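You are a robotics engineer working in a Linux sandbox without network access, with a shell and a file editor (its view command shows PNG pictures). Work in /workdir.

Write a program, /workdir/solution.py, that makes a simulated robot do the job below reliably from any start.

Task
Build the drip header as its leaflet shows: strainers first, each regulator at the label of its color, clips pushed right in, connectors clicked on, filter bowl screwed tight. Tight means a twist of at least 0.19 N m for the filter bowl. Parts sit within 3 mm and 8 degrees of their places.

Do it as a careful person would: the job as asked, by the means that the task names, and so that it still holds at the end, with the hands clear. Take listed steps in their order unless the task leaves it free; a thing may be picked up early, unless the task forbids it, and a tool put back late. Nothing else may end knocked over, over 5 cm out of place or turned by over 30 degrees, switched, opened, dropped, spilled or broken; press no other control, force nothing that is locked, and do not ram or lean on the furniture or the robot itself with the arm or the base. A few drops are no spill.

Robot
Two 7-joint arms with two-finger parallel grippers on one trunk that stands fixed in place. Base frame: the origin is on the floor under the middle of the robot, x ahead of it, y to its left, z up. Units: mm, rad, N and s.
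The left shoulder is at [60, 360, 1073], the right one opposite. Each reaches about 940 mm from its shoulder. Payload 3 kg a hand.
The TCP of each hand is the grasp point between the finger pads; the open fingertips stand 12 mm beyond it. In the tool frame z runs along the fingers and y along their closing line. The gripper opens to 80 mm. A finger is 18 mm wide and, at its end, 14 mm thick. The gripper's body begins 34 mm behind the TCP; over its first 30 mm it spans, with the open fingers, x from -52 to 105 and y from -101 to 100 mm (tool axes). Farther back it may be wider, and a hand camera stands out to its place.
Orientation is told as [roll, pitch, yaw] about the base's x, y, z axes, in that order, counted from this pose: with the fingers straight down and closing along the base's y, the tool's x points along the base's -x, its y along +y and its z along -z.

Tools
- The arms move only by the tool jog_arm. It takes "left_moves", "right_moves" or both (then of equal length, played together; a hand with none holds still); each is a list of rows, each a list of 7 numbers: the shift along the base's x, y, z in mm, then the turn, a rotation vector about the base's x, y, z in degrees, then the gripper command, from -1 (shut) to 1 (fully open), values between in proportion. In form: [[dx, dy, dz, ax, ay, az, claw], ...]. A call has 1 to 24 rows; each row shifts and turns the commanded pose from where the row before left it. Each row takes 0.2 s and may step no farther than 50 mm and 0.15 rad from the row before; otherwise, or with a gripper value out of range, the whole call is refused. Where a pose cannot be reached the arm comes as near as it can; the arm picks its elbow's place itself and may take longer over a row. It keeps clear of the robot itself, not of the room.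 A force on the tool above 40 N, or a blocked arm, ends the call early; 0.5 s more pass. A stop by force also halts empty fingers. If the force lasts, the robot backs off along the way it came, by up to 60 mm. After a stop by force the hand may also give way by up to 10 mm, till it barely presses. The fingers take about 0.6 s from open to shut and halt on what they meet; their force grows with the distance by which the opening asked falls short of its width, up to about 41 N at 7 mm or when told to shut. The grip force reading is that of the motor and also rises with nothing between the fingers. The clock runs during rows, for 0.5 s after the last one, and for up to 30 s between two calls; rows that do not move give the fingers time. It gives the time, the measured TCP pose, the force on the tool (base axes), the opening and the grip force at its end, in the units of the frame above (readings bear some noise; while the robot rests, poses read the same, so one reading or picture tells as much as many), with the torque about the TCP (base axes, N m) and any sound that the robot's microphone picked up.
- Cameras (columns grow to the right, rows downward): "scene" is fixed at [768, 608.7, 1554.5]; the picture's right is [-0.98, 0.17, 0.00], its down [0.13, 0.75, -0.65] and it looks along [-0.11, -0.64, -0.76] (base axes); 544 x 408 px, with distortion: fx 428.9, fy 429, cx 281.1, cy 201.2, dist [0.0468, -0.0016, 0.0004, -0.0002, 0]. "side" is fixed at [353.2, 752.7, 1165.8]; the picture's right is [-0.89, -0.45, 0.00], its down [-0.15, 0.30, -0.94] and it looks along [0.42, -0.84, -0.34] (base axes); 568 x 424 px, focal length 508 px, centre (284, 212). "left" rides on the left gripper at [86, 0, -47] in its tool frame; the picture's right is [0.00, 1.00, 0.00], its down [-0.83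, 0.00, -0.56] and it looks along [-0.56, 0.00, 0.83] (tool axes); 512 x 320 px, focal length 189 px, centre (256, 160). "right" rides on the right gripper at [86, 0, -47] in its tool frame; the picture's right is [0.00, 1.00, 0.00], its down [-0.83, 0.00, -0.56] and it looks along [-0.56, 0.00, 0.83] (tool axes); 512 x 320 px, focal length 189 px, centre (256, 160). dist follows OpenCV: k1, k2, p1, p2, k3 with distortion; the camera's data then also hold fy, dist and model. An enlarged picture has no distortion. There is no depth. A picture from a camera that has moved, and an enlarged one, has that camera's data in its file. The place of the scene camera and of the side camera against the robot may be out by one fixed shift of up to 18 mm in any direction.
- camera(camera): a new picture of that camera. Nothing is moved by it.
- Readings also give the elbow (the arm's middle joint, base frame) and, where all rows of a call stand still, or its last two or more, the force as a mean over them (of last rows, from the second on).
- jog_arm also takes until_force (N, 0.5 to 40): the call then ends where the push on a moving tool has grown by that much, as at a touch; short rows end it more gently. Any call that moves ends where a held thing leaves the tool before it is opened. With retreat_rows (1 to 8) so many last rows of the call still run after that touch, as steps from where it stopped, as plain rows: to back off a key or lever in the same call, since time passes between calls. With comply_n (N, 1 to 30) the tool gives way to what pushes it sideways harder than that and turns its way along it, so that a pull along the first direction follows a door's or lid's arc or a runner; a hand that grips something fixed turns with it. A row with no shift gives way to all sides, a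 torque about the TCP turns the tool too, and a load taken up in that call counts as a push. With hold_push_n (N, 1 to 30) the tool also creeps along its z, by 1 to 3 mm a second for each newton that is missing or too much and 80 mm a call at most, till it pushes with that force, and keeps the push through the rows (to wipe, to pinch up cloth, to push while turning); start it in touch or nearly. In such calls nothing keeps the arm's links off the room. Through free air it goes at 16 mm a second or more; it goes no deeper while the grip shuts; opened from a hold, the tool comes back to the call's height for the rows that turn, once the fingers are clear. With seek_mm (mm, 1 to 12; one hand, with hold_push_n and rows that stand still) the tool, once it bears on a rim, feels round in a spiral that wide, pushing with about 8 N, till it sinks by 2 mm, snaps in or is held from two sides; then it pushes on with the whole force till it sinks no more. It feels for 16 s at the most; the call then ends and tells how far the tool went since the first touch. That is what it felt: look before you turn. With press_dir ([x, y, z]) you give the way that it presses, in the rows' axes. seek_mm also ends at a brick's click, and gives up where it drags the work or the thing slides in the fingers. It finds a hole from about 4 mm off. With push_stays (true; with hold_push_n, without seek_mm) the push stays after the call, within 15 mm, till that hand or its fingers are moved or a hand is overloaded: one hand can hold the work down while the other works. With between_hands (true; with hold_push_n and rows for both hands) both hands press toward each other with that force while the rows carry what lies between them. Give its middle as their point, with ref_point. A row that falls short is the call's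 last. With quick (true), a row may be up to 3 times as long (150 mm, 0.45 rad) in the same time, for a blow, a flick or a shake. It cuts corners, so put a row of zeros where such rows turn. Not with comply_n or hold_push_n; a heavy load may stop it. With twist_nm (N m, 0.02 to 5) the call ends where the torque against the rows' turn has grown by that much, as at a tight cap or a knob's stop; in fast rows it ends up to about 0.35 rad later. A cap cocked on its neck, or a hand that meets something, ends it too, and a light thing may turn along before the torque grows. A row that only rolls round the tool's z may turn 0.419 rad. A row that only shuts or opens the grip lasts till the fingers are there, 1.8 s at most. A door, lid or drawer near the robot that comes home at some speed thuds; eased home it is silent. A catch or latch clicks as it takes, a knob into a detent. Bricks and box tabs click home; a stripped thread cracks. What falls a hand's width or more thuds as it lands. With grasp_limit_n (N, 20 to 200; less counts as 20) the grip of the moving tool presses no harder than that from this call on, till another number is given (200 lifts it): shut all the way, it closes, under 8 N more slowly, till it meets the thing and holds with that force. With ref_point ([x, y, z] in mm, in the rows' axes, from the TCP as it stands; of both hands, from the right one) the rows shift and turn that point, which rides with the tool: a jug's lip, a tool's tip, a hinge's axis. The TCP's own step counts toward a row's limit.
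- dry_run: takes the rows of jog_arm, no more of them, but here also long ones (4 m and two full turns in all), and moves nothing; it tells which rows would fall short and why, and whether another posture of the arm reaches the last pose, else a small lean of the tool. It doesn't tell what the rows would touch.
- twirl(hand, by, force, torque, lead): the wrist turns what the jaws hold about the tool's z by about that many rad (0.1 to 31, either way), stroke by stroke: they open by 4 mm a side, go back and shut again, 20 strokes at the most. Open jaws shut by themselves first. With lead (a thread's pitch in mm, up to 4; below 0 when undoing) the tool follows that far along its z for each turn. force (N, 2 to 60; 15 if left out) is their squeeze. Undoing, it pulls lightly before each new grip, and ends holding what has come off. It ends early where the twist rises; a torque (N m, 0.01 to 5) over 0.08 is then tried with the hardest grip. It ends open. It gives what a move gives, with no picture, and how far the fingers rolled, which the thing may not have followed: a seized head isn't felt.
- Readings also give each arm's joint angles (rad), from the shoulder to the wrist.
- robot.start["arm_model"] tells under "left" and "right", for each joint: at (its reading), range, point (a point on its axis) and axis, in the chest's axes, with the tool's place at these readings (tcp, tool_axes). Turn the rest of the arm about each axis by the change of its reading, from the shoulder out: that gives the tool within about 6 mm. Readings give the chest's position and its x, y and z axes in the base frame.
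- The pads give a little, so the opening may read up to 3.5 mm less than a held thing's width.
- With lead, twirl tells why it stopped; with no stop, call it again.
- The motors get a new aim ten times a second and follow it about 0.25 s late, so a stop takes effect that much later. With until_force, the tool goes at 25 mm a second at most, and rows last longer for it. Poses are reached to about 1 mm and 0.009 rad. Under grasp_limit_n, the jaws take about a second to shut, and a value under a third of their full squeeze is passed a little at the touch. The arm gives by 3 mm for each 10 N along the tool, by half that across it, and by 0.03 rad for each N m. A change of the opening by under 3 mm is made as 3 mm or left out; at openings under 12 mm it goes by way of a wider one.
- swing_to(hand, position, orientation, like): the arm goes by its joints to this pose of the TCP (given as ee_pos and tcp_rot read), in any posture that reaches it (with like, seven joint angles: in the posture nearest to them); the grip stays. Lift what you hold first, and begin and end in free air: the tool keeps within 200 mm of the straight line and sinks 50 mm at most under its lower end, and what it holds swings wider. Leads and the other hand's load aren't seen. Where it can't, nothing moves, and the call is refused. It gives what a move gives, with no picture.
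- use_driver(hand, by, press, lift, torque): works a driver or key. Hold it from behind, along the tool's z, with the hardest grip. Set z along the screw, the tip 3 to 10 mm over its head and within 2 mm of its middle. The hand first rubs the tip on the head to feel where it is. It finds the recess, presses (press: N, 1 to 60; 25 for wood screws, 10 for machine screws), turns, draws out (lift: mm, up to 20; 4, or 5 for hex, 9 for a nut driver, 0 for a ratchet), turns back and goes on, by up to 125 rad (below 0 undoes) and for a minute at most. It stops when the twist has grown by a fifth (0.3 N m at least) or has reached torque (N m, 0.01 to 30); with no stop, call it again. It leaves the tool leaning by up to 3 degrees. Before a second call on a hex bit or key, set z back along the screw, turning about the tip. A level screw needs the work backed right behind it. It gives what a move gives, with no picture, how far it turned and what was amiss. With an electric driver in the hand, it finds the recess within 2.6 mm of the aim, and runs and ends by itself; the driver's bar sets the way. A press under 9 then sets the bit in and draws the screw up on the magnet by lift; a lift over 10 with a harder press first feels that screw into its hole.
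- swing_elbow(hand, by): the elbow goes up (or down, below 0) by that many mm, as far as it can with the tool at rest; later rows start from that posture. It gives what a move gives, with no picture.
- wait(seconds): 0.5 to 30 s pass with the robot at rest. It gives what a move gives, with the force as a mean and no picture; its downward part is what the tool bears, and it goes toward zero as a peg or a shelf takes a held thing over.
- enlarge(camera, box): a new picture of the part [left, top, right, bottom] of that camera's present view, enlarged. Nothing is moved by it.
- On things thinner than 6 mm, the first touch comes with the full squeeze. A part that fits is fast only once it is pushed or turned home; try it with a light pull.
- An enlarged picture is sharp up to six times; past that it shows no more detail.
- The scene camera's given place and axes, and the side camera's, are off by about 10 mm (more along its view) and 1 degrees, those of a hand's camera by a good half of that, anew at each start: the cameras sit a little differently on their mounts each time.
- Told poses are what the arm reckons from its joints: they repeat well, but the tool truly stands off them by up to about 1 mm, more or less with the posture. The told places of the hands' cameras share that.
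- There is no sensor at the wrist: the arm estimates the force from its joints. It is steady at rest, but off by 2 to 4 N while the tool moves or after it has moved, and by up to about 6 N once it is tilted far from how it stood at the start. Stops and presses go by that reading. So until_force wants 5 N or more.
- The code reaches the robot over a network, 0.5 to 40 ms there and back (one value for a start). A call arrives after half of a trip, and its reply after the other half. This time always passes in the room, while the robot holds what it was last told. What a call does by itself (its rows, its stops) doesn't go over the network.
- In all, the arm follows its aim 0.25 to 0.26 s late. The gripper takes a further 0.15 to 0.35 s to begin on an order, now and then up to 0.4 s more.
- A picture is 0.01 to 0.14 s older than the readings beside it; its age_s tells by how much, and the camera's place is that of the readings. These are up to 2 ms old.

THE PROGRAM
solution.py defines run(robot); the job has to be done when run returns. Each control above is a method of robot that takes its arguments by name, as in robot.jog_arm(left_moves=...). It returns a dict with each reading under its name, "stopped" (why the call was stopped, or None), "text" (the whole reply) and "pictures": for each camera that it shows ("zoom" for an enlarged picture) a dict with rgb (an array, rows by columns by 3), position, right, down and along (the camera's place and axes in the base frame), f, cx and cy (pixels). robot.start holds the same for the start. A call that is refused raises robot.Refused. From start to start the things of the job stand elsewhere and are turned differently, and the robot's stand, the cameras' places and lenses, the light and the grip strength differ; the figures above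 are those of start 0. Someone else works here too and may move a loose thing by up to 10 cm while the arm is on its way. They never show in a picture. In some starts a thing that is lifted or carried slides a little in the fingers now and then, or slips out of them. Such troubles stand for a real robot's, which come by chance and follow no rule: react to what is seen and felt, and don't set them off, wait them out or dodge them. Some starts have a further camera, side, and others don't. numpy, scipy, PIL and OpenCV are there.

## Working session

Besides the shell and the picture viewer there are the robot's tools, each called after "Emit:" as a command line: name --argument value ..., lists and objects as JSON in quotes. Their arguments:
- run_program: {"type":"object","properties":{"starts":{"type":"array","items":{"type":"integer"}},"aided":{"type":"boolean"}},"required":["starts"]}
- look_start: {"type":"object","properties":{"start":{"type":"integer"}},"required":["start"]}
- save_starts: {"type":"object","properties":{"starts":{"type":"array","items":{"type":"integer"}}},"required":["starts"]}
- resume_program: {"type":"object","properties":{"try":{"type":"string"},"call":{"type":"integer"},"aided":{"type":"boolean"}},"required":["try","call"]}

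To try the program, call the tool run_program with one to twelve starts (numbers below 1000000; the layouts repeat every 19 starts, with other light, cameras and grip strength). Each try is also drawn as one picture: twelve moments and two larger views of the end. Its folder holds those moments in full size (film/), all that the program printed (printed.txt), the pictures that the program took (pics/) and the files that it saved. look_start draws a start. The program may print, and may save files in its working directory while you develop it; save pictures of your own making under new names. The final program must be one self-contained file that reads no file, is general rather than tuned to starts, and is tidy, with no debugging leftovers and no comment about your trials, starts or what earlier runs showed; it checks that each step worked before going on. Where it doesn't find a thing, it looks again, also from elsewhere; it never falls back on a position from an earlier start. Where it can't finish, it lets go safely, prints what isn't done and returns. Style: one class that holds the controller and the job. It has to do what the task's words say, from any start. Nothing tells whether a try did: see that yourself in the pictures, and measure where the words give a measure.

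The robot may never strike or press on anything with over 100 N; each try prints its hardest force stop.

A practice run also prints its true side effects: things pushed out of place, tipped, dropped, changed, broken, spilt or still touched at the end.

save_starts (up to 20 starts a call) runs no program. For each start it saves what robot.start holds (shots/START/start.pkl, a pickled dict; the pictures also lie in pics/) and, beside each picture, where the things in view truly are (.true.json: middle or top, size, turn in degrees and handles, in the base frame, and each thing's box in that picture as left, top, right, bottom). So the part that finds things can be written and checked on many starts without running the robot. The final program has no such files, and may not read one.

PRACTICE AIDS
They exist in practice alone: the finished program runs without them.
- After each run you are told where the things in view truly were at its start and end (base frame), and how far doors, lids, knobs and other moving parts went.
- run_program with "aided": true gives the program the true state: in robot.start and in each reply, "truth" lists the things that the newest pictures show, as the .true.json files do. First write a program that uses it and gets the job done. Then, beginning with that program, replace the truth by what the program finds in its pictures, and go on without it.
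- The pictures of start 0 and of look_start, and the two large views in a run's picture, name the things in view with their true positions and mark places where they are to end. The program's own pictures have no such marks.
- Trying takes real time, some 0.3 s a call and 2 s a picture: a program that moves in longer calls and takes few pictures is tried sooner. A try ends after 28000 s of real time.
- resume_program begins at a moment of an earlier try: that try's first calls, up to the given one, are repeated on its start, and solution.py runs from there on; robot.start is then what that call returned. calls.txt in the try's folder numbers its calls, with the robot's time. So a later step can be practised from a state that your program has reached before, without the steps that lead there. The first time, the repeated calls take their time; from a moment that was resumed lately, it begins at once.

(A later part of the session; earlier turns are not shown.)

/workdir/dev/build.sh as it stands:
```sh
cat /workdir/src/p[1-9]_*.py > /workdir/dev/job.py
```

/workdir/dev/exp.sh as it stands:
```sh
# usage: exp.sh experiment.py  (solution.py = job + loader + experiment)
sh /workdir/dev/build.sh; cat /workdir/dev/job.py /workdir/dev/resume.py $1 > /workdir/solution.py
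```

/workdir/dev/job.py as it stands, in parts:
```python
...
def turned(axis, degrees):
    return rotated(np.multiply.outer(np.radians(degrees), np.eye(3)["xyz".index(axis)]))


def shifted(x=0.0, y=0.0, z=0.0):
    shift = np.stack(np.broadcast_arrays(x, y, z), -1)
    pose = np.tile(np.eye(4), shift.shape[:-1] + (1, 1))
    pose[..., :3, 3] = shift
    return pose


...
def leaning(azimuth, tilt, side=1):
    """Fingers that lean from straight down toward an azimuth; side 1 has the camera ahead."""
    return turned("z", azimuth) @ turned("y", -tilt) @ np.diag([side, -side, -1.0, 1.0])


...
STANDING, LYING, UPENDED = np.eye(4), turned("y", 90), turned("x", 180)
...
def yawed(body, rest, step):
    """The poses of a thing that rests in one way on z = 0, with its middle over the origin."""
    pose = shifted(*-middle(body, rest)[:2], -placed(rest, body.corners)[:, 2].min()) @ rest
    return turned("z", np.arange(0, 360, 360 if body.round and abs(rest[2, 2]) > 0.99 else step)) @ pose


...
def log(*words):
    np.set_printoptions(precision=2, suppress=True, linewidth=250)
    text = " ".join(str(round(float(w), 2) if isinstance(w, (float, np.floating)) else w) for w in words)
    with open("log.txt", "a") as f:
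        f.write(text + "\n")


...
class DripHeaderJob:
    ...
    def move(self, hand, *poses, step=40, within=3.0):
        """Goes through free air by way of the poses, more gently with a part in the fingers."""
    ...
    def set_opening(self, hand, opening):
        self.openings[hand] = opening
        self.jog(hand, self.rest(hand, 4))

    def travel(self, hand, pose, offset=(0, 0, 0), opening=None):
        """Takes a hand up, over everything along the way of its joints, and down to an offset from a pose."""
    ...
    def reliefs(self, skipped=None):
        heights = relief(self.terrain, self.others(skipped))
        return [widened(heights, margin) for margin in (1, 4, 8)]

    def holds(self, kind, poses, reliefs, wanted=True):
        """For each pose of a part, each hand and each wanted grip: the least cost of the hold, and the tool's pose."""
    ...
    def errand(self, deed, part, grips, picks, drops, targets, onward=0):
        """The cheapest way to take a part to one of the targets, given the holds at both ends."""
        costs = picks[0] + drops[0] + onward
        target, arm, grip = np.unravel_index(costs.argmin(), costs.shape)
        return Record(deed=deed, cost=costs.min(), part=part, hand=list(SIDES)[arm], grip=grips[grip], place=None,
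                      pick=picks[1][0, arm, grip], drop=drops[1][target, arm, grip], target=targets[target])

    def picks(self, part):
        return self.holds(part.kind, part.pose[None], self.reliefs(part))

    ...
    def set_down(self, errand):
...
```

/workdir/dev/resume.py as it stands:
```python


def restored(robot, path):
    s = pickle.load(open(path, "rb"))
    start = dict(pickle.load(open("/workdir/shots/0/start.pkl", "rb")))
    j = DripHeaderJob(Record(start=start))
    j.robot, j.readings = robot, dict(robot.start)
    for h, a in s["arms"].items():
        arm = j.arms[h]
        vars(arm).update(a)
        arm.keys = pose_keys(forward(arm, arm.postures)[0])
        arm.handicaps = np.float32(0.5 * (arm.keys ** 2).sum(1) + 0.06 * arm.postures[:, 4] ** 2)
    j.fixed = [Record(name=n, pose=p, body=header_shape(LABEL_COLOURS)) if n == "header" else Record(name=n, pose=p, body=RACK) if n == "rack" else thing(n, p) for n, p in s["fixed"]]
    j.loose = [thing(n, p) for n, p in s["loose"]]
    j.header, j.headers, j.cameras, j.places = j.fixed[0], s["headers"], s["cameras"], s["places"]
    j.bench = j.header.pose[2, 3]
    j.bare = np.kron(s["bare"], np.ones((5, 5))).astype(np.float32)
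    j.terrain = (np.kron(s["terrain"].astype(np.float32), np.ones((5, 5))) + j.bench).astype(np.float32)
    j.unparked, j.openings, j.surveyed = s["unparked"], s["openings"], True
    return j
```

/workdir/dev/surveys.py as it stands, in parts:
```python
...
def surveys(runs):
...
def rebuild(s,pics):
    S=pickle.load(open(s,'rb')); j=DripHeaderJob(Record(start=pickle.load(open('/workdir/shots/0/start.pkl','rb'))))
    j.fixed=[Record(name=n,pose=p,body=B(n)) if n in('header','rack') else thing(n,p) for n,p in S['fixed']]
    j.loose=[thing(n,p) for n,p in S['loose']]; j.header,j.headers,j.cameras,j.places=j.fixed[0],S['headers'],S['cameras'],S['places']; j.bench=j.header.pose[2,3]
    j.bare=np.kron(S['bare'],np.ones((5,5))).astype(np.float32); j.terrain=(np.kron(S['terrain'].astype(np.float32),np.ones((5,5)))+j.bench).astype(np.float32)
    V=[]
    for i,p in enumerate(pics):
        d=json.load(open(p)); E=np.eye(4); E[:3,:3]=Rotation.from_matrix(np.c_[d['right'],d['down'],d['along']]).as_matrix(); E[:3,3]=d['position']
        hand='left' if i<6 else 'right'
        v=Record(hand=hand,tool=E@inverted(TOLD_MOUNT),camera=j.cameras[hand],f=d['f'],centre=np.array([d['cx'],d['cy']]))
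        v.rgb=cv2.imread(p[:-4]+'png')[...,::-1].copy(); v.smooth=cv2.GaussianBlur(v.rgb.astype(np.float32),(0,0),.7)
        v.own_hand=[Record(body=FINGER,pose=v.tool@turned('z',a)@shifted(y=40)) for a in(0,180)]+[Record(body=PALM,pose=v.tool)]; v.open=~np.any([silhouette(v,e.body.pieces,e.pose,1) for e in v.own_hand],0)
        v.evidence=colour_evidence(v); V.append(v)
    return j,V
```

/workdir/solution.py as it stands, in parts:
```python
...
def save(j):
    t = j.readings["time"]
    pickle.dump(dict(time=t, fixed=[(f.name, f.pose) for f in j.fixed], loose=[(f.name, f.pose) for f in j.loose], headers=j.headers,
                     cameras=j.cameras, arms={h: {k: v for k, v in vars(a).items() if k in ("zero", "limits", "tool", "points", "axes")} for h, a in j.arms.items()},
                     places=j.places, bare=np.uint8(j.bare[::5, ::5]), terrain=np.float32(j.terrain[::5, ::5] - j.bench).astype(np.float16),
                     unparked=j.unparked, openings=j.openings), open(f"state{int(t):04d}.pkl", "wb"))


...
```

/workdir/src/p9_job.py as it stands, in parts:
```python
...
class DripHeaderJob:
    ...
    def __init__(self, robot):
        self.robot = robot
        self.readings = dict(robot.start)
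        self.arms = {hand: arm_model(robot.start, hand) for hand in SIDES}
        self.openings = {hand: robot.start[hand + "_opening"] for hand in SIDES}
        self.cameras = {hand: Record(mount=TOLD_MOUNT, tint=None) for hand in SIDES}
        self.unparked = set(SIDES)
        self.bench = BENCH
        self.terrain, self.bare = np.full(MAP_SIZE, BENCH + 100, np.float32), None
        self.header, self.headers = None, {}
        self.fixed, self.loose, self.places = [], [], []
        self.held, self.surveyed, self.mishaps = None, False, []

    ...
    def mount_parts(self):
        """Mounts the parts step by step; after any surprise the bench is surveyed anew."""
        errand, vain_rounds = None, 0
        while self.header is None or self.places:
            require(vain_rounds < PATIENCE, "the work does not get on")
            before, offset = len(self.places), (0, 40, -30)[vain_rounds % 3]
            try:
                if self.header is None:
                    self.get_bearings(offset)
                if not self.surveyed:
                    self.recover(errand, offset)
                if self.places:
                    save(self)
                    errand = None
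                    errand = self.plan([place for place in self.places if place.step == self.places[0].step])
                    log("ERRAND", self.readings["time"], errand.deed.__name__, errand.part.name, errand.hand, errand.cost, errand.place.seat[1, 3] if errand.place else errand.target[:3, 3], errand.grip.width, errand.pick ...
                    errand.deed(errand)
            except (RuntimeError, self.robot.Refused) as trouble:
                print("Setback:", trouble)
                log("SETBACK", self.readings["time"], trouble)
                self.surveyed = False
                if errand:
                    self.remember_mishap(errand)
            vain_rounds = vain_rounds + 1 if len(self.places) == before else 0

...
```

```bash
cd /workdir && cut -c1-220 runs/039_start54/log.txt | head -60
```

```text
EXP 15.03 [[ -0.17   0.97   0.17 845.22]
 [  0.99   0.16   0.03 276.22]
 [  0.     0.17  -0.98 772.52]
 [  0.     0.     0.     1.  ]] [[  0.     0.94   0.34 912.61]
 [  1.    -0.    -0.   322.25]
 [  0.     0.34  -0.94 772.2 ]
 [  0.     0.     0.     1.  ]]
 hover [-0.55  1.02  1.1 ] [-0.01 -0.    0.01] 0.48 0.76
 hover [-0.58  0.97  1.24] [-0.02 -0.01  0.  ] 0.52 0.78
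 grip 47.6 31.3
 grip 47.6 31.8
 held [-0.89  0.4  -1.6 ] [0.01 1.21 0.03] 0.73
bowl 1 [915. 319. 765.] 0.00 0.64/0.70
ERRAND 1157.5 set_down bowl left 17.83 [648.62 232.98 765.62] 48 [912.92 321.67 772.2 ] [ 0.34 -0.   -0.94] [ 0. -0. -1.]
 hover [-1.39 -1.02 -1.18] [ 0.03 -0.    0.  ] 0.55 0.84
 hover [-1.47 -0.62 -0.33] [ 0.03 -0.    0.  ] 0.57 0.85
 grip 47.6 31.9
 grip 47.6 31.8
 held [0.86 0.42 1.73] [ 0.01 -1.07  0.03] 0.66
ERRAND 1197.5 insert bowl left 0.64 90.0 48 [683.01 291.64 766.38] [-0.41 -0.71 -0.58] [ 0.54 -0.2  -0.82]
 hover [ 3.9  -1.38  0.01] [-0.02  0.01  0.01] 0.55 0.83
 hover [ 3.59 -1.49  0.22] [-0.03  0.02  0.01] 0.6 0.94
 grip 48.4 31.7
 grip 48.4 32.6
 held [-0.08 -0.41 -0.63] [-0.51 -2.78  0.32] 0.85
 base [ 0.  0. -0.] 0.0
 eased 1.01 [-0.3 -3.8  2.2]
 seated -0.5:0.57/0.90 5.2:0.51/0.77 9.2:0.47/0.73 14.5:0.45/0.68 [ 0.46  0.26 -0.52] [ 0.    0.01 -0.  ]
stroke 5.04 left 17 [ 0.34 -0.03 -0.94] [ 0.03 -0.34 -0.94] -0.34
 turn 79.92 79.92 False [ 0.23  0.33 -0.18] []
 turn 79.82 159.75 False [-0.1  -0.06 -0.09] []
 turn 79.87 239.61 False [ 0.06  0.36 -0.27] []
 turn 79.75 319.37 False [-0.19  0.51 -0.16] []
 turn 79.98 399.35 False [-0.12  0.45 -0.36] []
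 turn 80.17 479.52 False [ 0.01  0.12 -0.18] []
 turn 80.17 559.69 False [ 0.05  0.1  -0.19] []
 turn 80.32 640.01 False [-0.09  0.   -0.21] []
 turn 80.06 720.07 False [-0.1   0.23 -0.12] []
 turn 80.05 800.13 False [ 0.21 -0.24 -0.15] []
 turn 79.94 880.07 False [-0.05  0.15 -0.2 ] []
 turn 79.96 960.03 False [-0.04  0.47 -0.22] []
 turn 80.21 1040.24 False [ 0.02  0.21 -0.24] []
 turn 39.47 1079.71 True [-0.17  0.37 -0.51] []
 turn 3.6 1083.31 True [-0.08  0.12 -0.33] []
 turn 2.98 1086.29 True [ 0.17  0.19 -0.1 ] []
 seated -0.5:0.61/0.87 2.0:0.56/0.80 8.3:0.45/0.65 16.0:0.36/0.66 [ 0.05  0.22 -0.5 ] [-0.    0.01 -0.  ]
```

View /workdir/runs/039_start54/film.png

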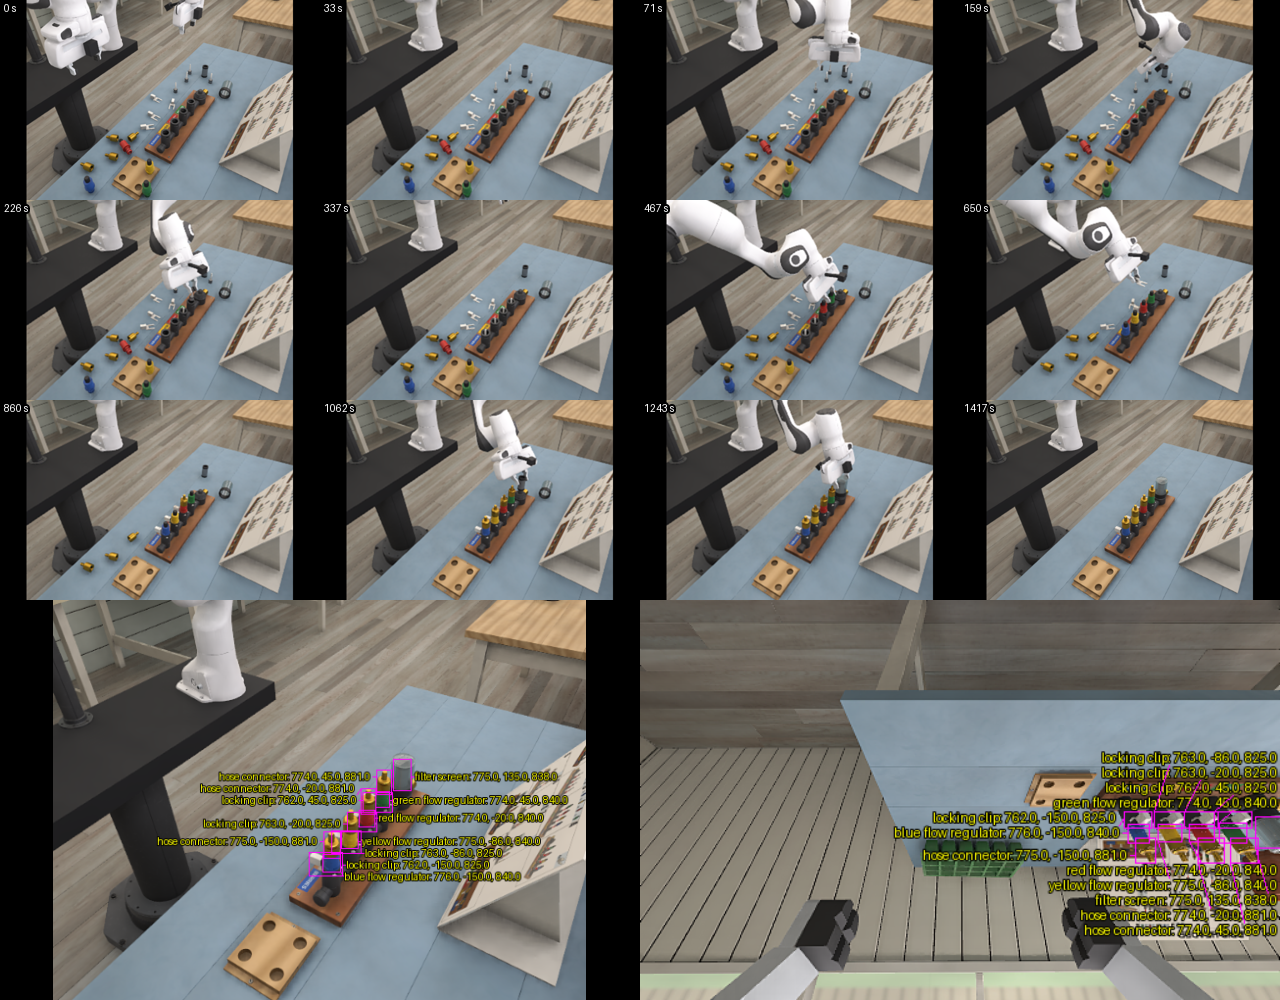

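```bash
cd /workdir && cat > /tmp/e.py <<'E'


def run(robot):
    j = restored(robot, "/workdir/runs/038_start54/state1073.pkl")
    part = j.loose[0]
    kind = part.kind
    at = lambda x: shifted(x, 380, j.bench) @ turned("z", 180) @ yawed(kind.body, LYING, 360)[0]
    targets = np.array([at(945)])
    e = j.errand(j.set_down, part, kind.grips, j.picks(part), j.holds(kind, targets, j.reliefs(part)), targets)
    log("EXP", e.cost, e.pick, e.drop)
    j.set_down(e)
    j.set_opening("left", 0)
    p = shifted(885, 380, j.bench + 35) @ leaning(0, 48)
    j.travel("left", p)
    j.move("left", shifted(x=50) @ p, step=3)
    j.move("left", shifted(x=-30, z=30) @ p)
    j.surveyed = False
    j.run()
E
sh dev/exp.sh /tmp/e.py
```

```text
(no output)
```

Emit:
resume_program --try "038_start54" --call 542

```text
start 54: the program ran to its end; ended at 1610 s after 244 calls; force stops 0; side effects: none; picture: runs/040_start54/film.png
truly, at the start (base frame, mm): mesh strainer middle [641.0, 159.0, 769.0], turned 35.0 degrees; green flow regulator middle [820.0, -331.0, 777.0], turned -20.0 degrees; locking clip middle [592.0, 64.0, 749.0], turned -94.0 degrees; mesh strainer middle [645.0, 264.0, 769.0], turned 2.0 degrees; red flow regulator middle [649.0, -229.0, 754.0], turned -108.0 degrees; locking clip middle [676.0, 68.0, 749.0], turned -159.0 degrees; mesh strainer middle [753.0, 316.0, 769.0], turned 165.0 degrees; yellow flow regulator middle [787.0, -268.0, 781.0], turned -90.0 degrees; locking clip middle [646.0, -37.0, 749.0], turned -94.0 degrees; mesh strainer middle [626.0, 335.0, 769.0], turned 150.0 degrees; blue flow regulator middle [662.0, -411.0, 777.0], turned 114.0 degrees; locking clip middle [660.0, -101.0, 749.0], turned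 -47.0 degrees; filter screen middle [702.0, 355.0, 770.0], turned 10.0 degrees; hose connector middle [646.0, -172.0, 753.0], turned 169.0 degrees; hose connector middle [581.0, -223.0, 753.0], turned -70.0 degrees; hose connector middle [634.0, -288.0, 753.0], turned -74.0 degrees
truly, at the end (base frame, mm): green flow regulator middle [774.0, 45.0, 840.0], turned -113.0 degrees; locking clip middle [762.0, 45.0, 825.0], turned -90.0 degrees; red flow regulator middle [774.0, -20.0, 840.0], turned -7.0 degrees; locking clip middle [762.0, -150.0, 825.0], turned -90.0 degrees; yellow flow regulator middle [775.0, -86.0, 840.0], turned -177.0 degrees; locking clip middle [763.0, -20.0, 825.0], turned -90.0 degrees; blue flow regulator middle [776.0, -150.0, 840.0], turned -51.0 degrees; locking clip middle [763.0, -86.0, 825.0], turned -89.0 degrees; filter screen middle [775.0, 135.0, 838.0], turned 174.0 degrees; hose connector middle [775.0, -150.0, 881.0], turned -161.0 degrees; hose connector middle [774.0, -20.0, 881.0], turned 61.0 degrees; hose connector middle [774.0, 45.0, 881.0], turned 78.0 degrees; hose connector middle [775.0, -86.0, 881.0], turned 80.0 degrees; filter bowl middle [775.0, 135.0, 837.0], turned 106.0 degrees
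Setback: no bowl was found that can be taken to its place
The drip header is built.
```

```bash
cd /workdir && cut -c1-220 runs/040_start54/log.txt | grep -v "^ turn" | head -60
```

```text
EXP 0.76 [[  0.12  -0.99   0.12 842.59]
 [ -0.7   -0.17  -0.7  299.1 ]
 [  0.71  -0.    -0.71 765.62]
 [  0.     0.     0.     1.  ]] [[  0.71  -0.     0.71 919.75]
 [ -0.    -1.     0.   380.  ]
 [  0.71  -0.    -0.71 765.62]
 [  0.     0.     0.     1.  ]]
 hover [-0.22  0.39 -0.19] [-0.01 -0.   -0.01] 0.55 0.86
 hover [-0.26  0.21  0.35] [-0.03 -0.   -0.  ] 0.62 0.93
 grip 48.8 32.2
 grip 48.8 31.7
 held [ 0.11 -0.25 -1.68] [-0.15 -0.38  0.14] 0.89
bowl 1 [995. 384. 766.] 0.00 0.46/0.65
SETBACK 1184.0 no bowl was found that can be taken to its place
bowl 1 [992. 384. 766.] 0.00 0.61/0.66
ERRAND 1244.8 drag bowl left 0.6 [944.38 383.58 765.62] 80 [936.4  423.27 806.75] [ 0.61  0.35 -0.71] [ 0.61  0.35 -0.71]
 hover [ 0.32  0.24 -0.3 ] [ 0.   -0.01  0.  ] 0.65 0.89
 hover [0.33 0.22 0.27] [ 0.   -0.02  0.  ] 0.69 0.88
bowl 1 [937. 385. 783.] -1.00 0.37/0.68
ERRAND 1340.9 set_down bowl left 7.45 [810.   347.25 765.62] 51.5 [936.86 384.56 810.32] [ 0.7   0.07 -0.71] [ 0.    0.71 -0.71]
 hover [ 0.15  0.4  -0.93] [ 0. -0. -0.] 0.49 0.98
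 hover [-0.18  0.43 -0.54] [-0.01  0.01 -0.  ] 0.53 1.0
 grip 51.1 32.1
 grip 51.1 32.1
 held [0.17 0.54 1.07] [-0.05  0.29  0.04] 0.82
ERRAND 1380.3 insert bowl left 0.91 90.0 48 [810.31 414.97 765.21] [ 0.   -0.57 -0.82] [-0.28 -0.77 -0.57]
 hover [ 6.6  -0.33  0.66] [-0.01 -0.    0.01] 0.55 0.91
 hover [ 6.73 -0.28  0.94] [-0.01  0.    0.01] 0.62 0.93
 grip 48.0 32.2
 grip 48.0 32.1
 held [ 0.34 -0.13 -0.5 ] [ 0.22  0.75 -0.33] 0.96
 base [ 0.  0. -0.] 0.0
 eased 0.47 [0.4 0.5 1.4]
 seated 0.7:0.56/0.95 5.7:0.61/0.96 9.5:0.59/0.85 15.2:0.57/0.80 [1.42 1.79 0.7 ] [ 0.02 -0.01 -0.  ]
stroke 5.04 left 17 [ 0.34 -0.03 -0.94] [ 0.03 -0.34 -0.94] -0.34
 seated -0.5:0.61/0.87 2.4:0.55/0.76 9.3:0.45/0.61 15.7:0.38/0.68 [ 0.21  0.46 -0.45] [ 0.    0.01 -0.  ]
```

```bash
cd /workdir && python3 - <<'E'
import glob,re,collections
C=collections.defaultdict(lambda:[0,0,[]])
for r in sorted(sum([glob.glob(f'runs/{k}_*') for k in ('019','022','028','029','034','038')],[])):
    key=None
    for l in open(r+'/log.txt'):
        if l.startswith('ERRAND'):
            w=l.split(); name=w[4] if w[4]=='regulator' else w[3]
            m=re.search(r'([\d.]+) \[[^\]]*\] \[[^\]]*\] \[[^\]]*\]$',l.strip())
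            key=(name,m.group(1),w[2]); C[key][0]+=1; t=float(w[1])
        elif l.startswith('SETBACK') and key and ('left the tool' in l or 'not in the fingers' in l):
            C[key][1]+=1; C[key][2].append(r[5:].replace('_start',':')+f'@{float(l.split()[1])-t:.0f}'); key=None
for k in sorted(C): print(k,*C[k])
E
```

```text
Traceback (most recent call last):
  File "<stdin>", line 9, in <module>
AttributeError: 'NoneType' object has no attribute 'group'
```

```bash
cd /workdir && python3 - <<'E'
import glob,re,collections
C=collections.defaultdict(lambda:[0,0,[]])
for r in sorted(sum([glob.glob(f'runs/{k}_*') for k in ('019','022','028','029','034','038')],[])):
    key=None
    for l in open(r+'/log.txt'):
        if l.startswith('ERRAND'):
            w=l.split(); name=w[4] if w[4]=='regulator' else w[3]
            m=re.search(r'([\d.]+) \[[^\]]*\] \[[^\]]*\] \[[^\]]*\]$',l.strip())
            key=(name,m.group(1) if m else '?',w[2]); C[key][0]+=1; t=float(w[1])
        elif l.startswith('SETBACK') and key and ('left the tool' in l or 'not in the fingers' in l):
            C[key][1]+=1; C[key][2].append(r[5:].replace('_start',':')+f'@{float(l.split()[1])-t:.0f}'); key=None
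for k in sorted(C): print(k,*C[k])
E
```

```text
('bowl', '48', 'insert') 35 1 ['034:71@22']
('bowl', '48', 'set_down') 4 0 []
('bowl', '51.5', 'set_down') 19 0 []
('clip', '0', 'drag') 5 0 []
('clip', '11.6', 'insert') 147 3 ['029:21@16', '029:23@25', '034:38@27']
('clip', '11.6', 'set_down') 19 1 ['028:72@26']
('clip', '23', 'set_down') 20 0 []
('clip', '80', 'drag') 6 0 []
('connector', '0', 'drag') 2 0 []
('connector', '26.9', 'insert') 146 8 ['022:53@19', '028:39@19', '029:50@24', '034:38@21', '034:38@20', '034:71@25', '034:71@25', '034:71@24']
('connector', '26.9', 'set_down') 8 0 []
('connector', '44', 'set_down') 11 1 ['038:47@32']
('left', '0.0', 'clip') 3 0 []
('left', '0.0', 'connector') 1 0 []
('left', '0.0', 'strainer') 4 0 []
('left', '130.0', 'clip') 3 0 []
('left', '130.0', 'connector') 2 0 []
('left', '130.0', 'strainer') 3 0 []
('left', '195.0', 'clip') 1 0 []
('left', '195.0', 'strainer') 3 0 []
('left', '65.0', 'clip') 2 0 []
('left', '65.0', 'strainer') 6 0 []
('left', '90.0', 'bowl') 6 0 []
('left', '90.0', 'screen') 4 0 []
('left', '?', 'bowl') 2 0 []
('left', '?', 'clip') 1 0 []
('regulator', '0', 'drag') 2 0 []
('regulator', '0.0', 'green') 6 1 ['019:34@24']
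('regulator', '130.0', 'yellow') 7 1 ['019:34@32']
('regulator', '15', 'insert') 5 0 []
('regulator', '15', 'set_down') 3 0 []
('regulator', '195.0', 'blue') 6 0 []
('regulator', '26', 'insert') 141 3 ['029:25@25', '034:71@18', '038:55@26']
('regulator', '26', 'set_down') 3 0 []
('regulator', '30', 'set_down') 2 0 []
('regulator', '65.0', 'red') 6 0 []
('regulator', '74', 'set_down') 4 1 ['028:52@40']
('regulator', '80', 'drag') 5 0 []
('regulator', '?', 'yellow') 2 0 []
('right', '0.0', 'clip') 2 0 []
('right', '0.0', 'connector') 4 0 []
('right', '0.0', 'strainer') 2 0 []
('right', '130.0', 'clip') 2 0 []
('right', '130.0', 'connector') 3 0 []
('right', '130.0', 'strainer') 3 0 []
('right', '195.0', 'clip') 4 0 []
('right', '195.0', 'connector') 5 0 []
('right', '195.0', 'strainer') 3 0 []
('right', '65.0', 'clip') 3 0 []
('right', '65.0', 'connector') 5 0 []
('right', '90.0', 'screen') 1 0 []
('right', '?', 'connector') 1 0 []
('screen', '29.5', 'insert') 33 0 []
('strainer', '6.8', 'insert') 148 1 ['029:25@48']
('strainer', '6.8', 'set_down') 11 0 []
```

```bash
cd /workdir && python3 - <<'E'
p='src/p9_job.py'; s=open(p).read()
old='''                if self.places:
                    save(self)
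                    errand = None
'''
new='''                errand = None
                if self.places:
                    save(self)
'''
assert old in s; s=s.replace(old,new)
s=s.replace("except (RuntimeError, self.robot.Refused) as trouble:","except self.troubles as trouble:")
s=s.replace('''        self.robot = robot
''','''        self.robot, self.troubles = robot, (RuntimeError, ValueError, robot.Refused)
''')
open(p,'w').write(s)
for p in ('dev/resume.py','dev/surveys.py'):
    s=open(p).read(); s=s.replace("Record(start=","Record(Refused=RuntimeError,start="); open(p,'w').write(s)
s=open('dev/resume.py').read(); s=s.replace("    j.robot, j.readings = robot, dict(robot.start)\n","    j.robot, j.readings = robot, dict(robot.start)\n    j.troubles = (RuntimeError, robot.Refused)\n"); open('dev/resume.py','w').write(s)
E
grep -ln "DripHeaderJob(" dev/*.py; cat > dev/final.py <<'E'
import glob,re,ast,builtins
text=''.join(open(f).read() for f in sorted(glob.glob('/workdir/src/p[1-9]_*.py')) if 'p8' not in f)
text=''.join(l for l in text.splitlines(True) if not re.match(r'\s*(log|dump|save)\(',l))
tree=ast.parse(text)
loads={n.id for n in ast.walk(tree) if isinstance(n,ast.Name) and isinstance(n.ctx,ast.Load)}|{n.attr for n in ast.walk(tree) if isinstance(n,ast.Attribute) and isinstance(n.ctx,ast.Load)}
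for n in ast.walk(tree):
    if isinstance(n,ast.FunctionDef):
        if n.name not in loads and n.name not in('run','__init__'): print('unused function',n.name)
        L={m.id for m in ast.walk(n) if isinstance(m,ast.Name) and isinstance(m.ctx,ast.Load)}
        for v in {m.id for m in ast.walk(n) if isinstance(m,ast.Name) and isinstance(m.ctx,ast.Store)}|{a.arg for a in n.args.args}:
            if v not in L and v not in('_','self'): print('unused',v,'in',n.name)
for n in tree.body:
    if isinstance(n,ast.Assign):
        for m in ast.walk(n.targets[0]):
            if isinstance(m,ast.Name) and m.id not in loads: print('unused',m.id)
for i,l in enumerate(text.splitlines()):
    if len(l)>120: print('long',i+1)
open('/workdir/solution.py','w').write(text); print(len(text.splitlines()),'lines')
E
python3 dev/final.py; grep -n "print(\|open(\|pickle\|import " solution.py
```

```text
dev/job.py
dev/resume.py
dev/stock.py
dev/surveys.py
1453 lines
6:from itertools import combinations, permutations, product
7:from types import SimpleNamespace as Record
9:import cv2
10:import numpy as np
11:from scipy.spatial import ConvexHull
12:from scipy.spatial.transform import Rotation
1375:                print("Setback:", trouble)
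1427:                print("Setback:", trouble)
1439:            print("The hands are not clear:", trouble)
1445:            print("The drip header is built.")
1448:            print(f"Not done, as {trouble}. Still to mount: {missing or 'nothing'}. The bowl is not screwed tight.")
```

Emit:
run_program --starts '[57,59,60,61,62,63,64,65,66,67,68,70]'

```text
start 57: the program ran to its end; ended at 1517 s after 610 calls; force stops 0; side effects: none; picture: runs/041_start57/film.png
truly, at the start (base frame, mm): mesh strainer middle [715.0, 183.0, 769.0], turned -63.0 degrees; green flow regulator middle [877.0, -457.0, 777.0], turned -88.0 degrees; locking clip middle [592.0, 121.0, 749.0], turned -57.0 degrees; mesh strainer middle [607.0, 186.0, 769.0], turned 81.0 degrees; red flow regulator middle [723.0, -318.0, 781.0], turned -90.0 degrees; locking clip middle [599.0, 5.0, 749.0], turned -123.0 degrees; mesh strainer middle [653.0, 240.0, 769.0], turned 64.0 degrees; yellow flow regulator middle [787.0, -318.0, 781.0], turned -90.0 degrees; locking clip middle [618.0, -90.0, 749.0], turned 16.0 degrees; mesh strainer middle [621.0, 308.0, 769.0], turned -49.0 degrees; blue flow regulator middle [723.0, -382.0, 781.0], turned -90.0 degrees; locking clip middle [615.0, -186.0, 749.0], turned 68.0 degrees; filter screen middle [725.0, 282.0, 770.0], turned -137.0 degrees; hose connector middle [707.0, -256.0, 753.0], turned 77.0 degrees; hose connector middle [634.0, -339.0, 753.0], turned 130.0 degrees; hose connector middle [613.0, -266.0, 753.0], turned 15.0 degrees
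truly, at the end (base frame, mm): mesh strainer middle [775.0, -134.0, 813.0], turned -68.0 degrees; green flow regulator middle [775.0, -5.0, 840.0], turned -57.0 degrees; locking clip middle [763.0, -71.0, 825.0], turned -90.0 degrees; mesh strainer middle [775.0, -200.0, 813.0], turned 42.0 degrees; red flow regulator middle [775.0, -70.0, 840.0], turned 22.0 degrees; locking clip middle [763.0, -5.0, 825.0], turned -90.0 degrees; mesh strainer middle [775.0, -5.0, 813.0], turned 40.0 degrees; yellow flow regulator middle [775.0, -135.0, 840.0], turned 167.0 degrees; locking clip middle [762.0, -200.0, 825.0], turned -90.0 degrees; mesh strainer middle [775.0, -70.0, 813.0], turned 111.0 degrees; blue flow regulator middle [776.0, -200.0, 840.0], turned 146.0 degrees; locking clip middle [762.0, -135.0, 825.0], turned -90.0 degrees; filter screen middle [775.0, 85.0, 838.0], turned -17.0 degrees; hose connector middle [776.0, -200.0, 881.0], turned -161.0 degrees; hose connector middle [775.0, -70.0, 881.0], turned -159.0 degrees; hose connector middle [775.0, -135.0, 881.0], turned -159.0 degrees
The drip header is built.

start 59: the simulator could not run this start; take another

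start 60: the program ran to its end; ended at 1450 s after 588 calls; force stops 0; side effects: none; picture: runs/041_start60/film.png
truly, at the start (base frame, mm): mesh strainer middle [559.0, -2.0, 769.0], turned 85.0 degrees; green flow regulator middle [830.0, -415.0, 777.0], turned 43.0 degrees; locking clip middle [642.0, 52.0, 749.0], turned 106.0 degrees; mesh strainer middle [612.0, 115.0, 769.0], turned -74.0 degrees; red flow regulator middle [723.0, -368.0, 781.0], turned -90.0 degrees; locking clip middle [614.0, -72.0, 749.0], turned 16.0 degrees; mesh strainer middle [661.0, 130.0, 769.0], turned 36.0 degrees; yellow flow regulator middle [786.0, -326.0, 777.0], turned 54.0 degrees; locking clip middle [643.0, -144.0, 749.0], turned -79.0 degrees; mesh strainer middle [689.0, 214.0, 769.0], turned -107.0 degrees; blue flow regulator middle [723.0, -432.0, 781.0], turned -90.0 degrees; locking clip middle [595.0, -198.0, 749.0], turned -104.0 degrees; filter screen middle [679.0, -50.0, 770.0], turned -3.0 degrees; hose connector middle [681.0, -253.0, 753.0], turned 7.0 degrees; hose connector middle [648.0, -343.0, 753.0], turned 107.0 degrees; hose connector middle [581.0, -370.0, 753.0], turned -131.0 degrees
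truly, at the end (base frame, mm): mesh strainer middle [775.0, -250.0, 813.0], turned -122.0 degrees; green flow regulator middle [775.0, -54.0, 840.0], turned 86.0 degrees; locking clip middle [763.0, -186.0, 825.0], turned -89.0 degrees; mesh strainer middle [775.0, -120.0, 813.0], turned 102.0 degrees; red flow regulator middle [776.0, -120.0, 840.0], turned 124.0 degrees; locking clip middle [762.0, -251.0, 825.0], turned -90.0 degrees; mesh strainer middle [775.0, -55.0, 813.0], turned -156.0 degrees; yellow flow regulator middle [776.0, -185.0, 840.0], turned -68.0 degrees; locking clip middle [762.0, -120.0, 825.0], turned -90.0 degrees; mesh strainer middle [775.0, -185.0, 813.0], turned -138.0 degrees; blue flow regulator middle [776.0, -250.0, 840.0], turned 144.0 degrees; locking clip middle [763.0, -55.0, 825.0], turned -89.0 degrees; filter screen middle [775.0, 34.0, 838.0], turned 14.0 degrees; hose connector middle [776.0, -250.0, 881.0], turned -159.0 degrees; hose connector middle [775.0, -54.0, 881.0], turned 81.0 degrees; hose connector middle [776.0, -185.0, 881.0], turned -159.0 degrees
The drip header is built.

start 61: the simulator could not run this start; take another

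start 62: the simulator could not run this start; take another

start 63: the program ran to its end; ended at 1436 s after 583 calls; force stops 0; side effects: none; picture: runs/041_start63/film.png
truly, at the start (base frame, mm): mesh strainer middle [608.0, 152.0, 769.0], turned -108.0 degrees; green flow regulator middle [871.0, -425.0, 777.0], turned -10.0 degrees; locking clip middle [659.0, 80.0, 749.0], turned -110.0 degrees; mesh strainer middle [675.0, 201.0, 769.0], turned -93.0 degrees; red flow regulator middle [735.0, -263.0, 767.0], turned 144.0 degrees; locking clip middle [645.0, 12.0, 749.0], turned -149.0 degrees; mesh strainer middle [751.0, 182.0, 769.0], turned 159.0 degrees; yellow flow regulator middle [825.0, -340.0, 777.0], turned -47.0 degrees; locking clip middle [682.0, -77.0, 749.0], turned 170.0 degrees; mesh strainer middle [613.0, 246.0, 769.0], turned 148.0 degrees; blue flow regulator middle [769.0, -483.0, 754.0], turned -176.0 degrees; locking clip middle [617.0, -147.0, 749.0], turned -93.0 degrees; filter screen middle [930.0, 279.0, 770.0], turned -176.0 degrees; hose connector middle [585.0, -248.0, 753.0], turned 63.0 degrees; hose connector middle [681.0, -286.0, 753.0], turned 22.0 degrees; hose connector middle [640.0, -383.0, 753.0], turned -82.0 degrees
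truly, at the end (base frame, mm): mesh strainer middle [776.0, -70.0, 813.0], turned 62.0 degrees; green flow regulator middle [775.0, -5.0, 840.0], turned 32.0 degrees; locking clip middle [763.0, -5.0, 825.0], turned -90.0 degrees; mesh strainer middle [775.0, -200.0, 813.0], turned -127.0 degrees; red flow regulator middle [776.0, -70.0, 840.0], turned 76.0 degrees; locking clip middle [762.0, -200.0, 825.0], turned -91.0 degrees; mesh strainer middle [775.0, -135.0, 813.0], turned 136.0 degrees; yellow flow regulator middle [776.0, -135.0, 840.0], turned -28.0 degrees; locking clip middle [762.0, -135.0, 825.0], turned -90.0 degrees; mesh strainer middle [775.0, -5.0, 813.0], turned 123.0 degrees; blue flow regulator middle [775.0, -201.0, 840.0], turned -59.0 degrees; locking clip middle [763.0, -71.0, 825.0], turned -90.0 degrees; filter screen middle [775.0, 84.0, 838.0], turned 166.0 degrees; hose connector middle [775.0, -5.0, 881.0], turned 91.0 degrees; hose connector middle [776.0, -70.0, 881.0], turned -159.0 degrees; hose connector middle [775.0, -201.0, 881.0], turned -170.0 degrees
The drip header is built.

start 64: the simulator could not run this start; take another

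start 65: the program ran to its end; ended at 1466 s after 589 calls; force stops 0; side effects: none; picture: runs/041_start65/film.png
truly, at the start (base frame, mm): mesh strainer middle [632.0, 220.0, 769.0], turned -131.0 degrees; green flow regulator middle [925.0, -331.0, 777.0], turned -29.0 degrees; locking clip middle [706.0, 192.0, 749.0], turned -168.0 degrees; mesh strainer middle [677.0, 329.0, 769.0], turned -1.0 degrees; red flow regulator middle [773.0, -218.0, 781.0], turned -90.0 degrees; locking clip middle [646.0, 123.0, 749.0], turned -179.0 degrees; mesh strainer middle [739.0, 297.0, 769.0], turned -161.0 degrees; yellow flow regulator middle [837.0, -218.0, 781.0], turned -90.0 degrees; locking clip middle [699.0, 1.0, 749.0], turned 134.0 degrees; mesh strainer middle [742.0, 436.0, 769.0], turned -47.0 degrees; blue flow regulator middle [773.0, -282.0, 781.0], turned -90.0 degrees; locking clip middle [658.0, -107.0, 749.0], turned 65.0 degrees; filter screen middle [655.0, 387.0, 770.0], turned -102.0 degrees; hose connector middle [684.0, -162.0, 753.0], turned -93.0 degrees; hose connector middle [689.0, -223.0, 753.0], turned -162.0 degrees; hose connector middle [656.0, -300.0, 753.0], turned -34.0 degrees
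truly, at the end (base frame, mm): mesh strainer middle [825.0, -35.0, 813.0], turned -152.0 degrees; green flow regulator middle [825.0, 95.0, 840.0], turned -16.0 degrees; locking clip middle [813.0, 30.0, 825.0], turned -90.0 degrees; mesh strainer middle [825.0, 30.0, 813.0], turned 157.0 degrees; red flow regulator middle [825.0, 29.0, 840.0], turned -74.0 degrees; locking clip middle [813.0, -35.0, 825.0], turned -90.0 degrees; mesh strainer middle [825.0, -100.0, 813.0], turned -67.0 degrees; yellow flow regulator middle [825.0, -35.0, 840.0], turned -157.0 degrees; locking clip middle [812.0, -100.0, 825.0], turned -90.0 degrees; mesh strainer middle [825.0, 95.0, 813.0], turned 53.0 degrees; blue flow regulator middle [824.0, -100.0, 840.0], turned 33.0 degrees; locking clip middle [813.0, 95.0, 825.0], turned -90.0 degrees; filter screen middle [825.0, 185.0, 838.0], turned 62.0 degrees; hose connector middle [825.0, -100.0, 881.0], turned 76.0 degrees; hose connector middle [825.0, -35.0, 881.0], turned 78.0 degrees; hose connector middle [825.0, 29.0, 881.0], turned 121.0 degrees
The drip header is built.

start 66: the program ran to its end; ended at 1477 s after 611 calls; force stops 0; side effects: none; picture: runs/041_start66/film.png
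truly, at the start (base frame, mm): mesh strainer middle [602.0, 183.0, 769.0], turned -132.0 degrees; green flow regulator middle [838.0, -361.0, 777.0], turned -139.0 degrees; locking clip middle [663.0, 72.0, 749.0], turned 48.0 degrees; mesh strainer middle [606.0, 238.0, 769.0], turned -101.0 degrees; red flow regulator middle [723.0, -268.0, 781.0], turned -90.0 degrees; locking clip middle [573.0, 30.0, 749.0], turned -132.0 degrees; mesh strainer middle [684.0, 288.0, 769.0], turned -173.0 degrees; yellow flow regulator middle [757.0, -224.0, 777.0], turned 177.0 degrees; locking clip middle [595.0, -37.0, 749.0], turned -70.0 degrees; mesh strainer middle [581.0, 362.0, 769.0], turned 95.0 degrees; blue flow regulator middle [723.0, -332.0, 781.0], turned -90.0 degrees; locking clip middle [579.0, -174.0, 749.0], turned 44.0 degrees; filter screen middle [889.0, 360.0, 770.0], turned 53.0 degrees; hose connector middle [681.0, -97.0, 753.0], turned -36.0 degrees; hose connector middle [631.0, -244.0, 753.0], turned -177.0 degrees; hose connector middle [657.0, -353.0, 753.0], turned 80.0 degrees
truly, at the end (base frame, mm): mesh strainer middle [775.0, 45.0, 813.0], turned -145.0 degrees; green flow regulator middle [775.0, 45.0, 840.0], turned -138.0 degrees; locking clip middle [763.0, -151.0, 825.0], turned -90.0 degrees; mesh strainer middle [775.0, -150.0, 813.0], turned 59.0 degrees; red flow regulator middle [775.0, -20.0, 840.0], turned 80.0 degrees; locking clip middle [763.0, -85.0, 825.0], turned -90.0 degrees; mesh strainer middle [775.0, -85.0, 813.0], turned -16.0 degrees; yellow flow regulator middle [775.0, -85.0, 840.0], turned 77.0 degrees; locking clip middle [763.0, -20.0, 825.0], turned -90.0 degrees; mesh strainer middle [775.0, -21.0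, 813.0], turned -115.0 degrees; blue flow regulator middle [776.0, -150.0, 840.0], turned 63.0 degrees; locking clip middle [763.0, 45.0, 825.0], turned -90.0 degrees; filter screen middle [774.0, 135.0, 838.0], turned 33.0 degrees; hose connector middle [776.0, -150.0, 881.0], turned 44.0 degrees; hose connector middle [775.0, -85.0, 881.0], turned -162.0 degrees; hose connector middle [775.0, 45.0, 881.0], turned 90.0 degrees
The drip header is built.

start 67: the simulator could not run this start; take another

start 68: the program ran to its end; ended at 1457 s after 602 calls; force stops 0; side effects: none; picture: runs/041_start68/film.png
truly, at the start (base frame, mm): mesh strainer middle [640.0, 7.0, 769.0], turned 75.0 degrees; green flow regulator middle [874.0, -320.0, 777.0], turned -34.0 degrees; locking clip middle [697.0, 135.0, 749.0], turned 171.0 degrees; mesh strainer middle [722.0, 218.0, 769.0], turned -118.0 degrees; red flow regulator middle [773.0, -268.0, 781.0], turned -90.0 degrees; locking clip middle [711.0, 74.0, 749.0], turned -96.0 degrees; mesh strainer middle [722.0, 342.0, 769.0], turned 162.0 degrees; yellow flow regulator middle [837.0, -210.0, 777.0], turned -148.0 degrees; locking clip middle [717.0, -7.0, 749.0], turned 7.0 degrees; mesh strainer middle [672.0, 251.0, 769.0], turned 5.0 degrees; blue flow regulator middle [848.0, -421.0, 777.0], turned -176.0 degrees; locking clip middle [691.0, -165.0, 749.0], turned -96.0 degrees; filter screen middle [626.0, 241.0, 770.0], turned 88.0 degrees; hose connector middle [604.0, -136.0, 753.0], turned -114.0 degrees; hose connector middle [713.0, -242.0, 762.0], turned -92.0 degrees; hose connector middle [629.0, -236.0, 753.0], turned 14.0 degrees
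truly, at the end (base frame, mm): mesh strainer middle [825.0, 45.0, 813.0], turned -155.0 degrees; green flow regulator middle [825.0, 45.0, 840.0], turned -9.0 degrees; locking clip middle [812.0, -85.0, 825.0], turned -92.0 degrees; mesh strainer middle [825.0, -85.0, 813.0], turned -19.0 degrees; red flow regulator middle [825.0, -20.0, 840.0], turned 171.0 degrees; locking clip middle [813.0, -150.0, 825.0], turned -90.0 degrees; mesh strainer middle [825.0, -20.0, 813.0], turned -3.0 degrees; yellow flow regulator middle [825.0, -86.0, 840.0], turned 148.0 degrees; locking clip middle [812.0, 46.0, 825.0], turned -90.0 degrees; mesh strainer middle [825.0, -150.0, 813.0], turned -30.0 degrees; blue flow regulator middle [825.0, -150.0, 840.0], turned -158.0 degrees; locking clip middle [812.0, -20.0, 825.0], turned -90.0 degrees; filter screen middle [825.0, 135.0, 838.0], turned -93.0 degrees; hose connector middle [826.0, -150.0, 881.0], turned -179.0 degrees; hose connector middle [825.0, -20.0, 881.0], turned 165.0 degrees; hose connector middle [825.0, -86.0, 881.0], turned 111.0 degrees
The drip header is built.

start 70: the program ran to its end; ended at 1372 s after 560 calls; force stops 0; side effects: none; picture: runs/041_start70/film.png
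truly, at the start (base frame, mm): mesh strainer middle [578.0, 133.0, 769.0], turned -64.0 degrees; green flow regulator middle [845.0, -456.0, 777.0], turned 134.0 degrees; locking clip middle [655.0, 55.0, 749.0], turned -34.0 degrees; mesh strainer middle [632.0, 155.0, 769.0], turned 136.0 degrees; red flow regulator middle [723.0, -318.0, 781.0], turned -90.0 degrees; locking clip middle [640.0, -19.0, 749.0], turned -110.0 degrees; mesh strainer middle [582.0, 194.0, 769.0], turned -128.0 degrees; yellow flow regulator middle [819.0, -379.0, 777.0], turned -103.0 degrees; locking clip middle [559.0, -69.0, 749.0], turned -28.0 degrees; mesh strainer middle [679.0, 372.0, 769.0], turned 67.0 degrees; blue flow regulator middle [785.0, -496.0, 777.0], turned -10.0 degrees; locking clip middle [652.0, -172.0, 749.0], turned -57.0 degrees; filter screen middle [695.0, 229.0, 770.0], turned -127.0 degrees; hose connector middle [642.0, -287.0, 753.0], turned 54.0 degrees; hose connector middle [638.0, -352.0, 753.0], turned 6.0 degrees; hose connector middle [587.0, -485.0, 753.0], turned -18.0 degrees
truly, at the end (base frame, mm): mesh strainer middle [776.0, -5.0, 813.0], turned 120.0 degrees; green flow regulator middle [775.0, -5.0, 840.0], turned 89.0 degrees; locking clip middle [763.0, -71.0, 825.0], turned -89.0 degrees; mesh strainer middle [775.0, -200.0, 813.0], turned 107.0 degrees; red flow regulator middle [775.0, -70.0, 840.0], turned 139.0 degrees; locking clip middle [763.0, -200.0, 825.0], turned -90.0 degrees; mesh strainer middle [775.0, -70.0, 813.0], turned 37.0 degrees; yellow flow regulator middle [775.0, -135.0, 840.0], turned -75.0 degrees; locking clip middle [763.0, -6.0, 825.0], turned -89.0 degrees; mesh strainer middle [775.0, -135.0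, 813.0], turned -142.0 degrees; blue flow regulator middle [775.0, -200.0, 840.0], turned 17.0 degrees; locking clip middle [763.0, -135.0, 825.0], turned -89.0 degrees; filter screen middle [775.0, 85.0, 838.0], turned 176.0 degrees; hose connector middle [775.0, -200.0, 881.0], turned -161.0 degrees; hose connector middle [775.0, -5.0, 881.0], turned 121.0 degrees; hose connector middle [776.0, -70.0, 881.0], turned -159.0 degrees
The drip header is built.
```

```bash
cd /workdir; ls -d runs/041*; for s in 59 61 62 64 67; do ls runs/041_start$s 2>/dev/null | head; tail -2 runs/041_start$s/calls.txt 2>/dev/null | cut -c1-150; cat runs/041_start$s/printed.txt 2>/dev/null; done; free -m; df -h /workdir | tail -1; du -sh runs; nproc; cat /sys/fs/cgroup/memory.max /sys/fs/cgroup/memory.events 2>/dev/null
```

```text
runs/041_start57
runs/041_start59
runs/041_start60
runs/041_start61
runs/041_start62
runs/041_start63
runs/041_start64
runs/041_start65
runs/041_start66
runs/041_start67
runs/041_start68
runs/041_start70
pics
printed.txt
solution.py
pics
printed.txt
solution.py
pics
printed.txt
solution.py
pics
printed.txt
solution.py
pics
printed.txt
solution.py
               total        used        free      shared  buff/cache   available
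Mem:            3984         376        3579          13         265        3608
Swap:              0           0           0
/dev/vda        252G  4.7G   77G   6% /
3.0G	runs
2
```

```bash
cd /workdir && cat dev/py; sed -i 's/Record(start=/Record(Refused=RuntimeError,start=/; s/Refused=RuntimeError,Refused=RuntimeError/Refused=RuntimeError/' dev/stock.py; sed -n 1,60p dev/stock.py | cut -c1-220; awk '$1 ~ /^[0-9]/ {d=$2-p; if (d>12) print prev " -> " $0; p=$2; prev=$1}' runs/041_start70/calls.txt | cut -c1-100 | head -30; env | grep -i "thread\|omp"; python3 -c "
import numpy; numpy.show_config()" | grep -i "name\|version" | head
```

```text
#!/bin/sh
sh /workdir/dev/build.sh
OMP_NUM_THREADS=1 OPENBLAS_NUM_THREADS=1 PYTHONPATH=$PYTHONPATH:/workdir/dev exec python3 "$@"
# offline stock taking -> data/w{i}.pkl
from off import *
from multiprocessing import Pool
job.log=lambda *a:None
def fake(i):
    st=pickle.load(open(f'/workdir/shots/{i}/start.pkl','rb')); return DripHeaderJob(Record(Refused=RuntimeError,start=st))
def places(j,labels=LABEL_COLOURS):
    steps = [[("strainer", y) for y in SOCKETS], [(label + " regulator", y) for label, y in zip(labels, SOCKETS)],[("clip", y) for y in SOCKETS], [("connector", y) for y in SOCKETS],[("screen", FILTER)], [("bowl", FILTER
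    j.places = [Record(name=name, step=number, seat=shifted(KINDS[name].seat[0], y, KINDS[name].seat[1])) for number, step in enumerate(steps) for name, y in step]
def one(i):
    L=[]; job.log=lambda *a:L.append(a)
    j=fake(i); V,P=calibrated(i); V=V[:12]; j.header=Record(name='header',body=header_shape(LABEL_COLOURS),pose=P); j.bench=P[2,3]; j.fixed=[j.header]; places(j)
    for v in V: explain(v,j.header)
    for f in find(RACK,[STANDING],1,V,np.full(MAP_SIZE,j.bench),j.fixed,loose=False): j.fixed.append(Record(name='rack',body=RACK,pose=f.pose))
    j.take_stock(V); T=truth(i); e=[]
    for p in j.loose:
        d=min([np.linalg.norm(middle(p.body,p.pose)-t['centre']) for t in T if all(w in t['name'] for w in p.name.split())]+[999]); e.append(round(d) if d<30 else p.name[:4])
    pickle.dump(dict(fixed=[(f.name,f.pose) for f in j.fixed],loose=[(f.name,f.pose) for f in j.loose],bare=j.bare[::5,::5],terrain=j.terrain[::5,::5]),open(f'/workdir/data/w{i}.pkl','wb'))
    return f'{i} {len(j.fixed)} {len(j.loose)} {e} rack {j.fixed[-1].pose[:2,3].round()} '+' '.join(l[0][:5]+w for l in L for w in l[2:] if float(w.split('/')[-1])<0.64)
def world(i):
    j=fake(i); w=pickle.load(open(f'/workdir/data/w{i}.pkl','rb')); places(j)
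    j.fixed=[Record(name=n,pose=p,body=header_shape(LABEL_COLOURS) if n=='header' else RACK) for n,p in w['fixed']]; j.header=j.fixed[0]; j.bench=j.header.pose[2,3]; j.headers={h:j.header.pose for h in SIDES}
    j.loose=[thing(n,j.grounded(thing(n,p))) for n,p in w['loose']]; j.bare,j.terrain=(np.kron(w[k],np.ones((5,5))).astype(np.float32) for k in('bare','terrain')); return j
if __name__=='__main__':
  with Pool(2) as p:
    for r in p.imap(one,[int(a) for a in sys.argv[1:]] or range(19)): print(r)
  ims=[]
  for i in range(19):
    j=world(i); h=relief(j.terrain,j.fixed+j.loose)-j.bench; im=cv2.applyColorMap(np.uint8(np.clip(np.sqrt(np.maximum(h,0))*15,0,255)),cv2.COLORMAP_TURBO)[...,::-1].copy(); im[(j.bare==0)&(h<1)]=0; ims.append(im[::-4,::-
  montage(ims,4,'/tmp/a.png')
84 -> 85 208.1 s jog_arm
108 -> 109 275.2 s jog_arm
156 -> 157 402.7 s jog_arm
171 -> 172 447.6 s jog_arm
181 -> 182 478.7 s jog_arm
      "name": "gcc",
      "version": "14.2.1",
      "name": "cython",
      "version": "3.2.1",
      "name": "gcc",
      "version": "14.2.1",
      "name": "scipy-openblas",
      "version": "0.3.30",
      "name": "scipy-openblas",
      "version": "0.3.30",
numpy/__config__.py:155: UserWarning: Install `pyyaml` for better output
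  warnings.warn("Install `pyyaml` for better output", stacklevel=1)
```

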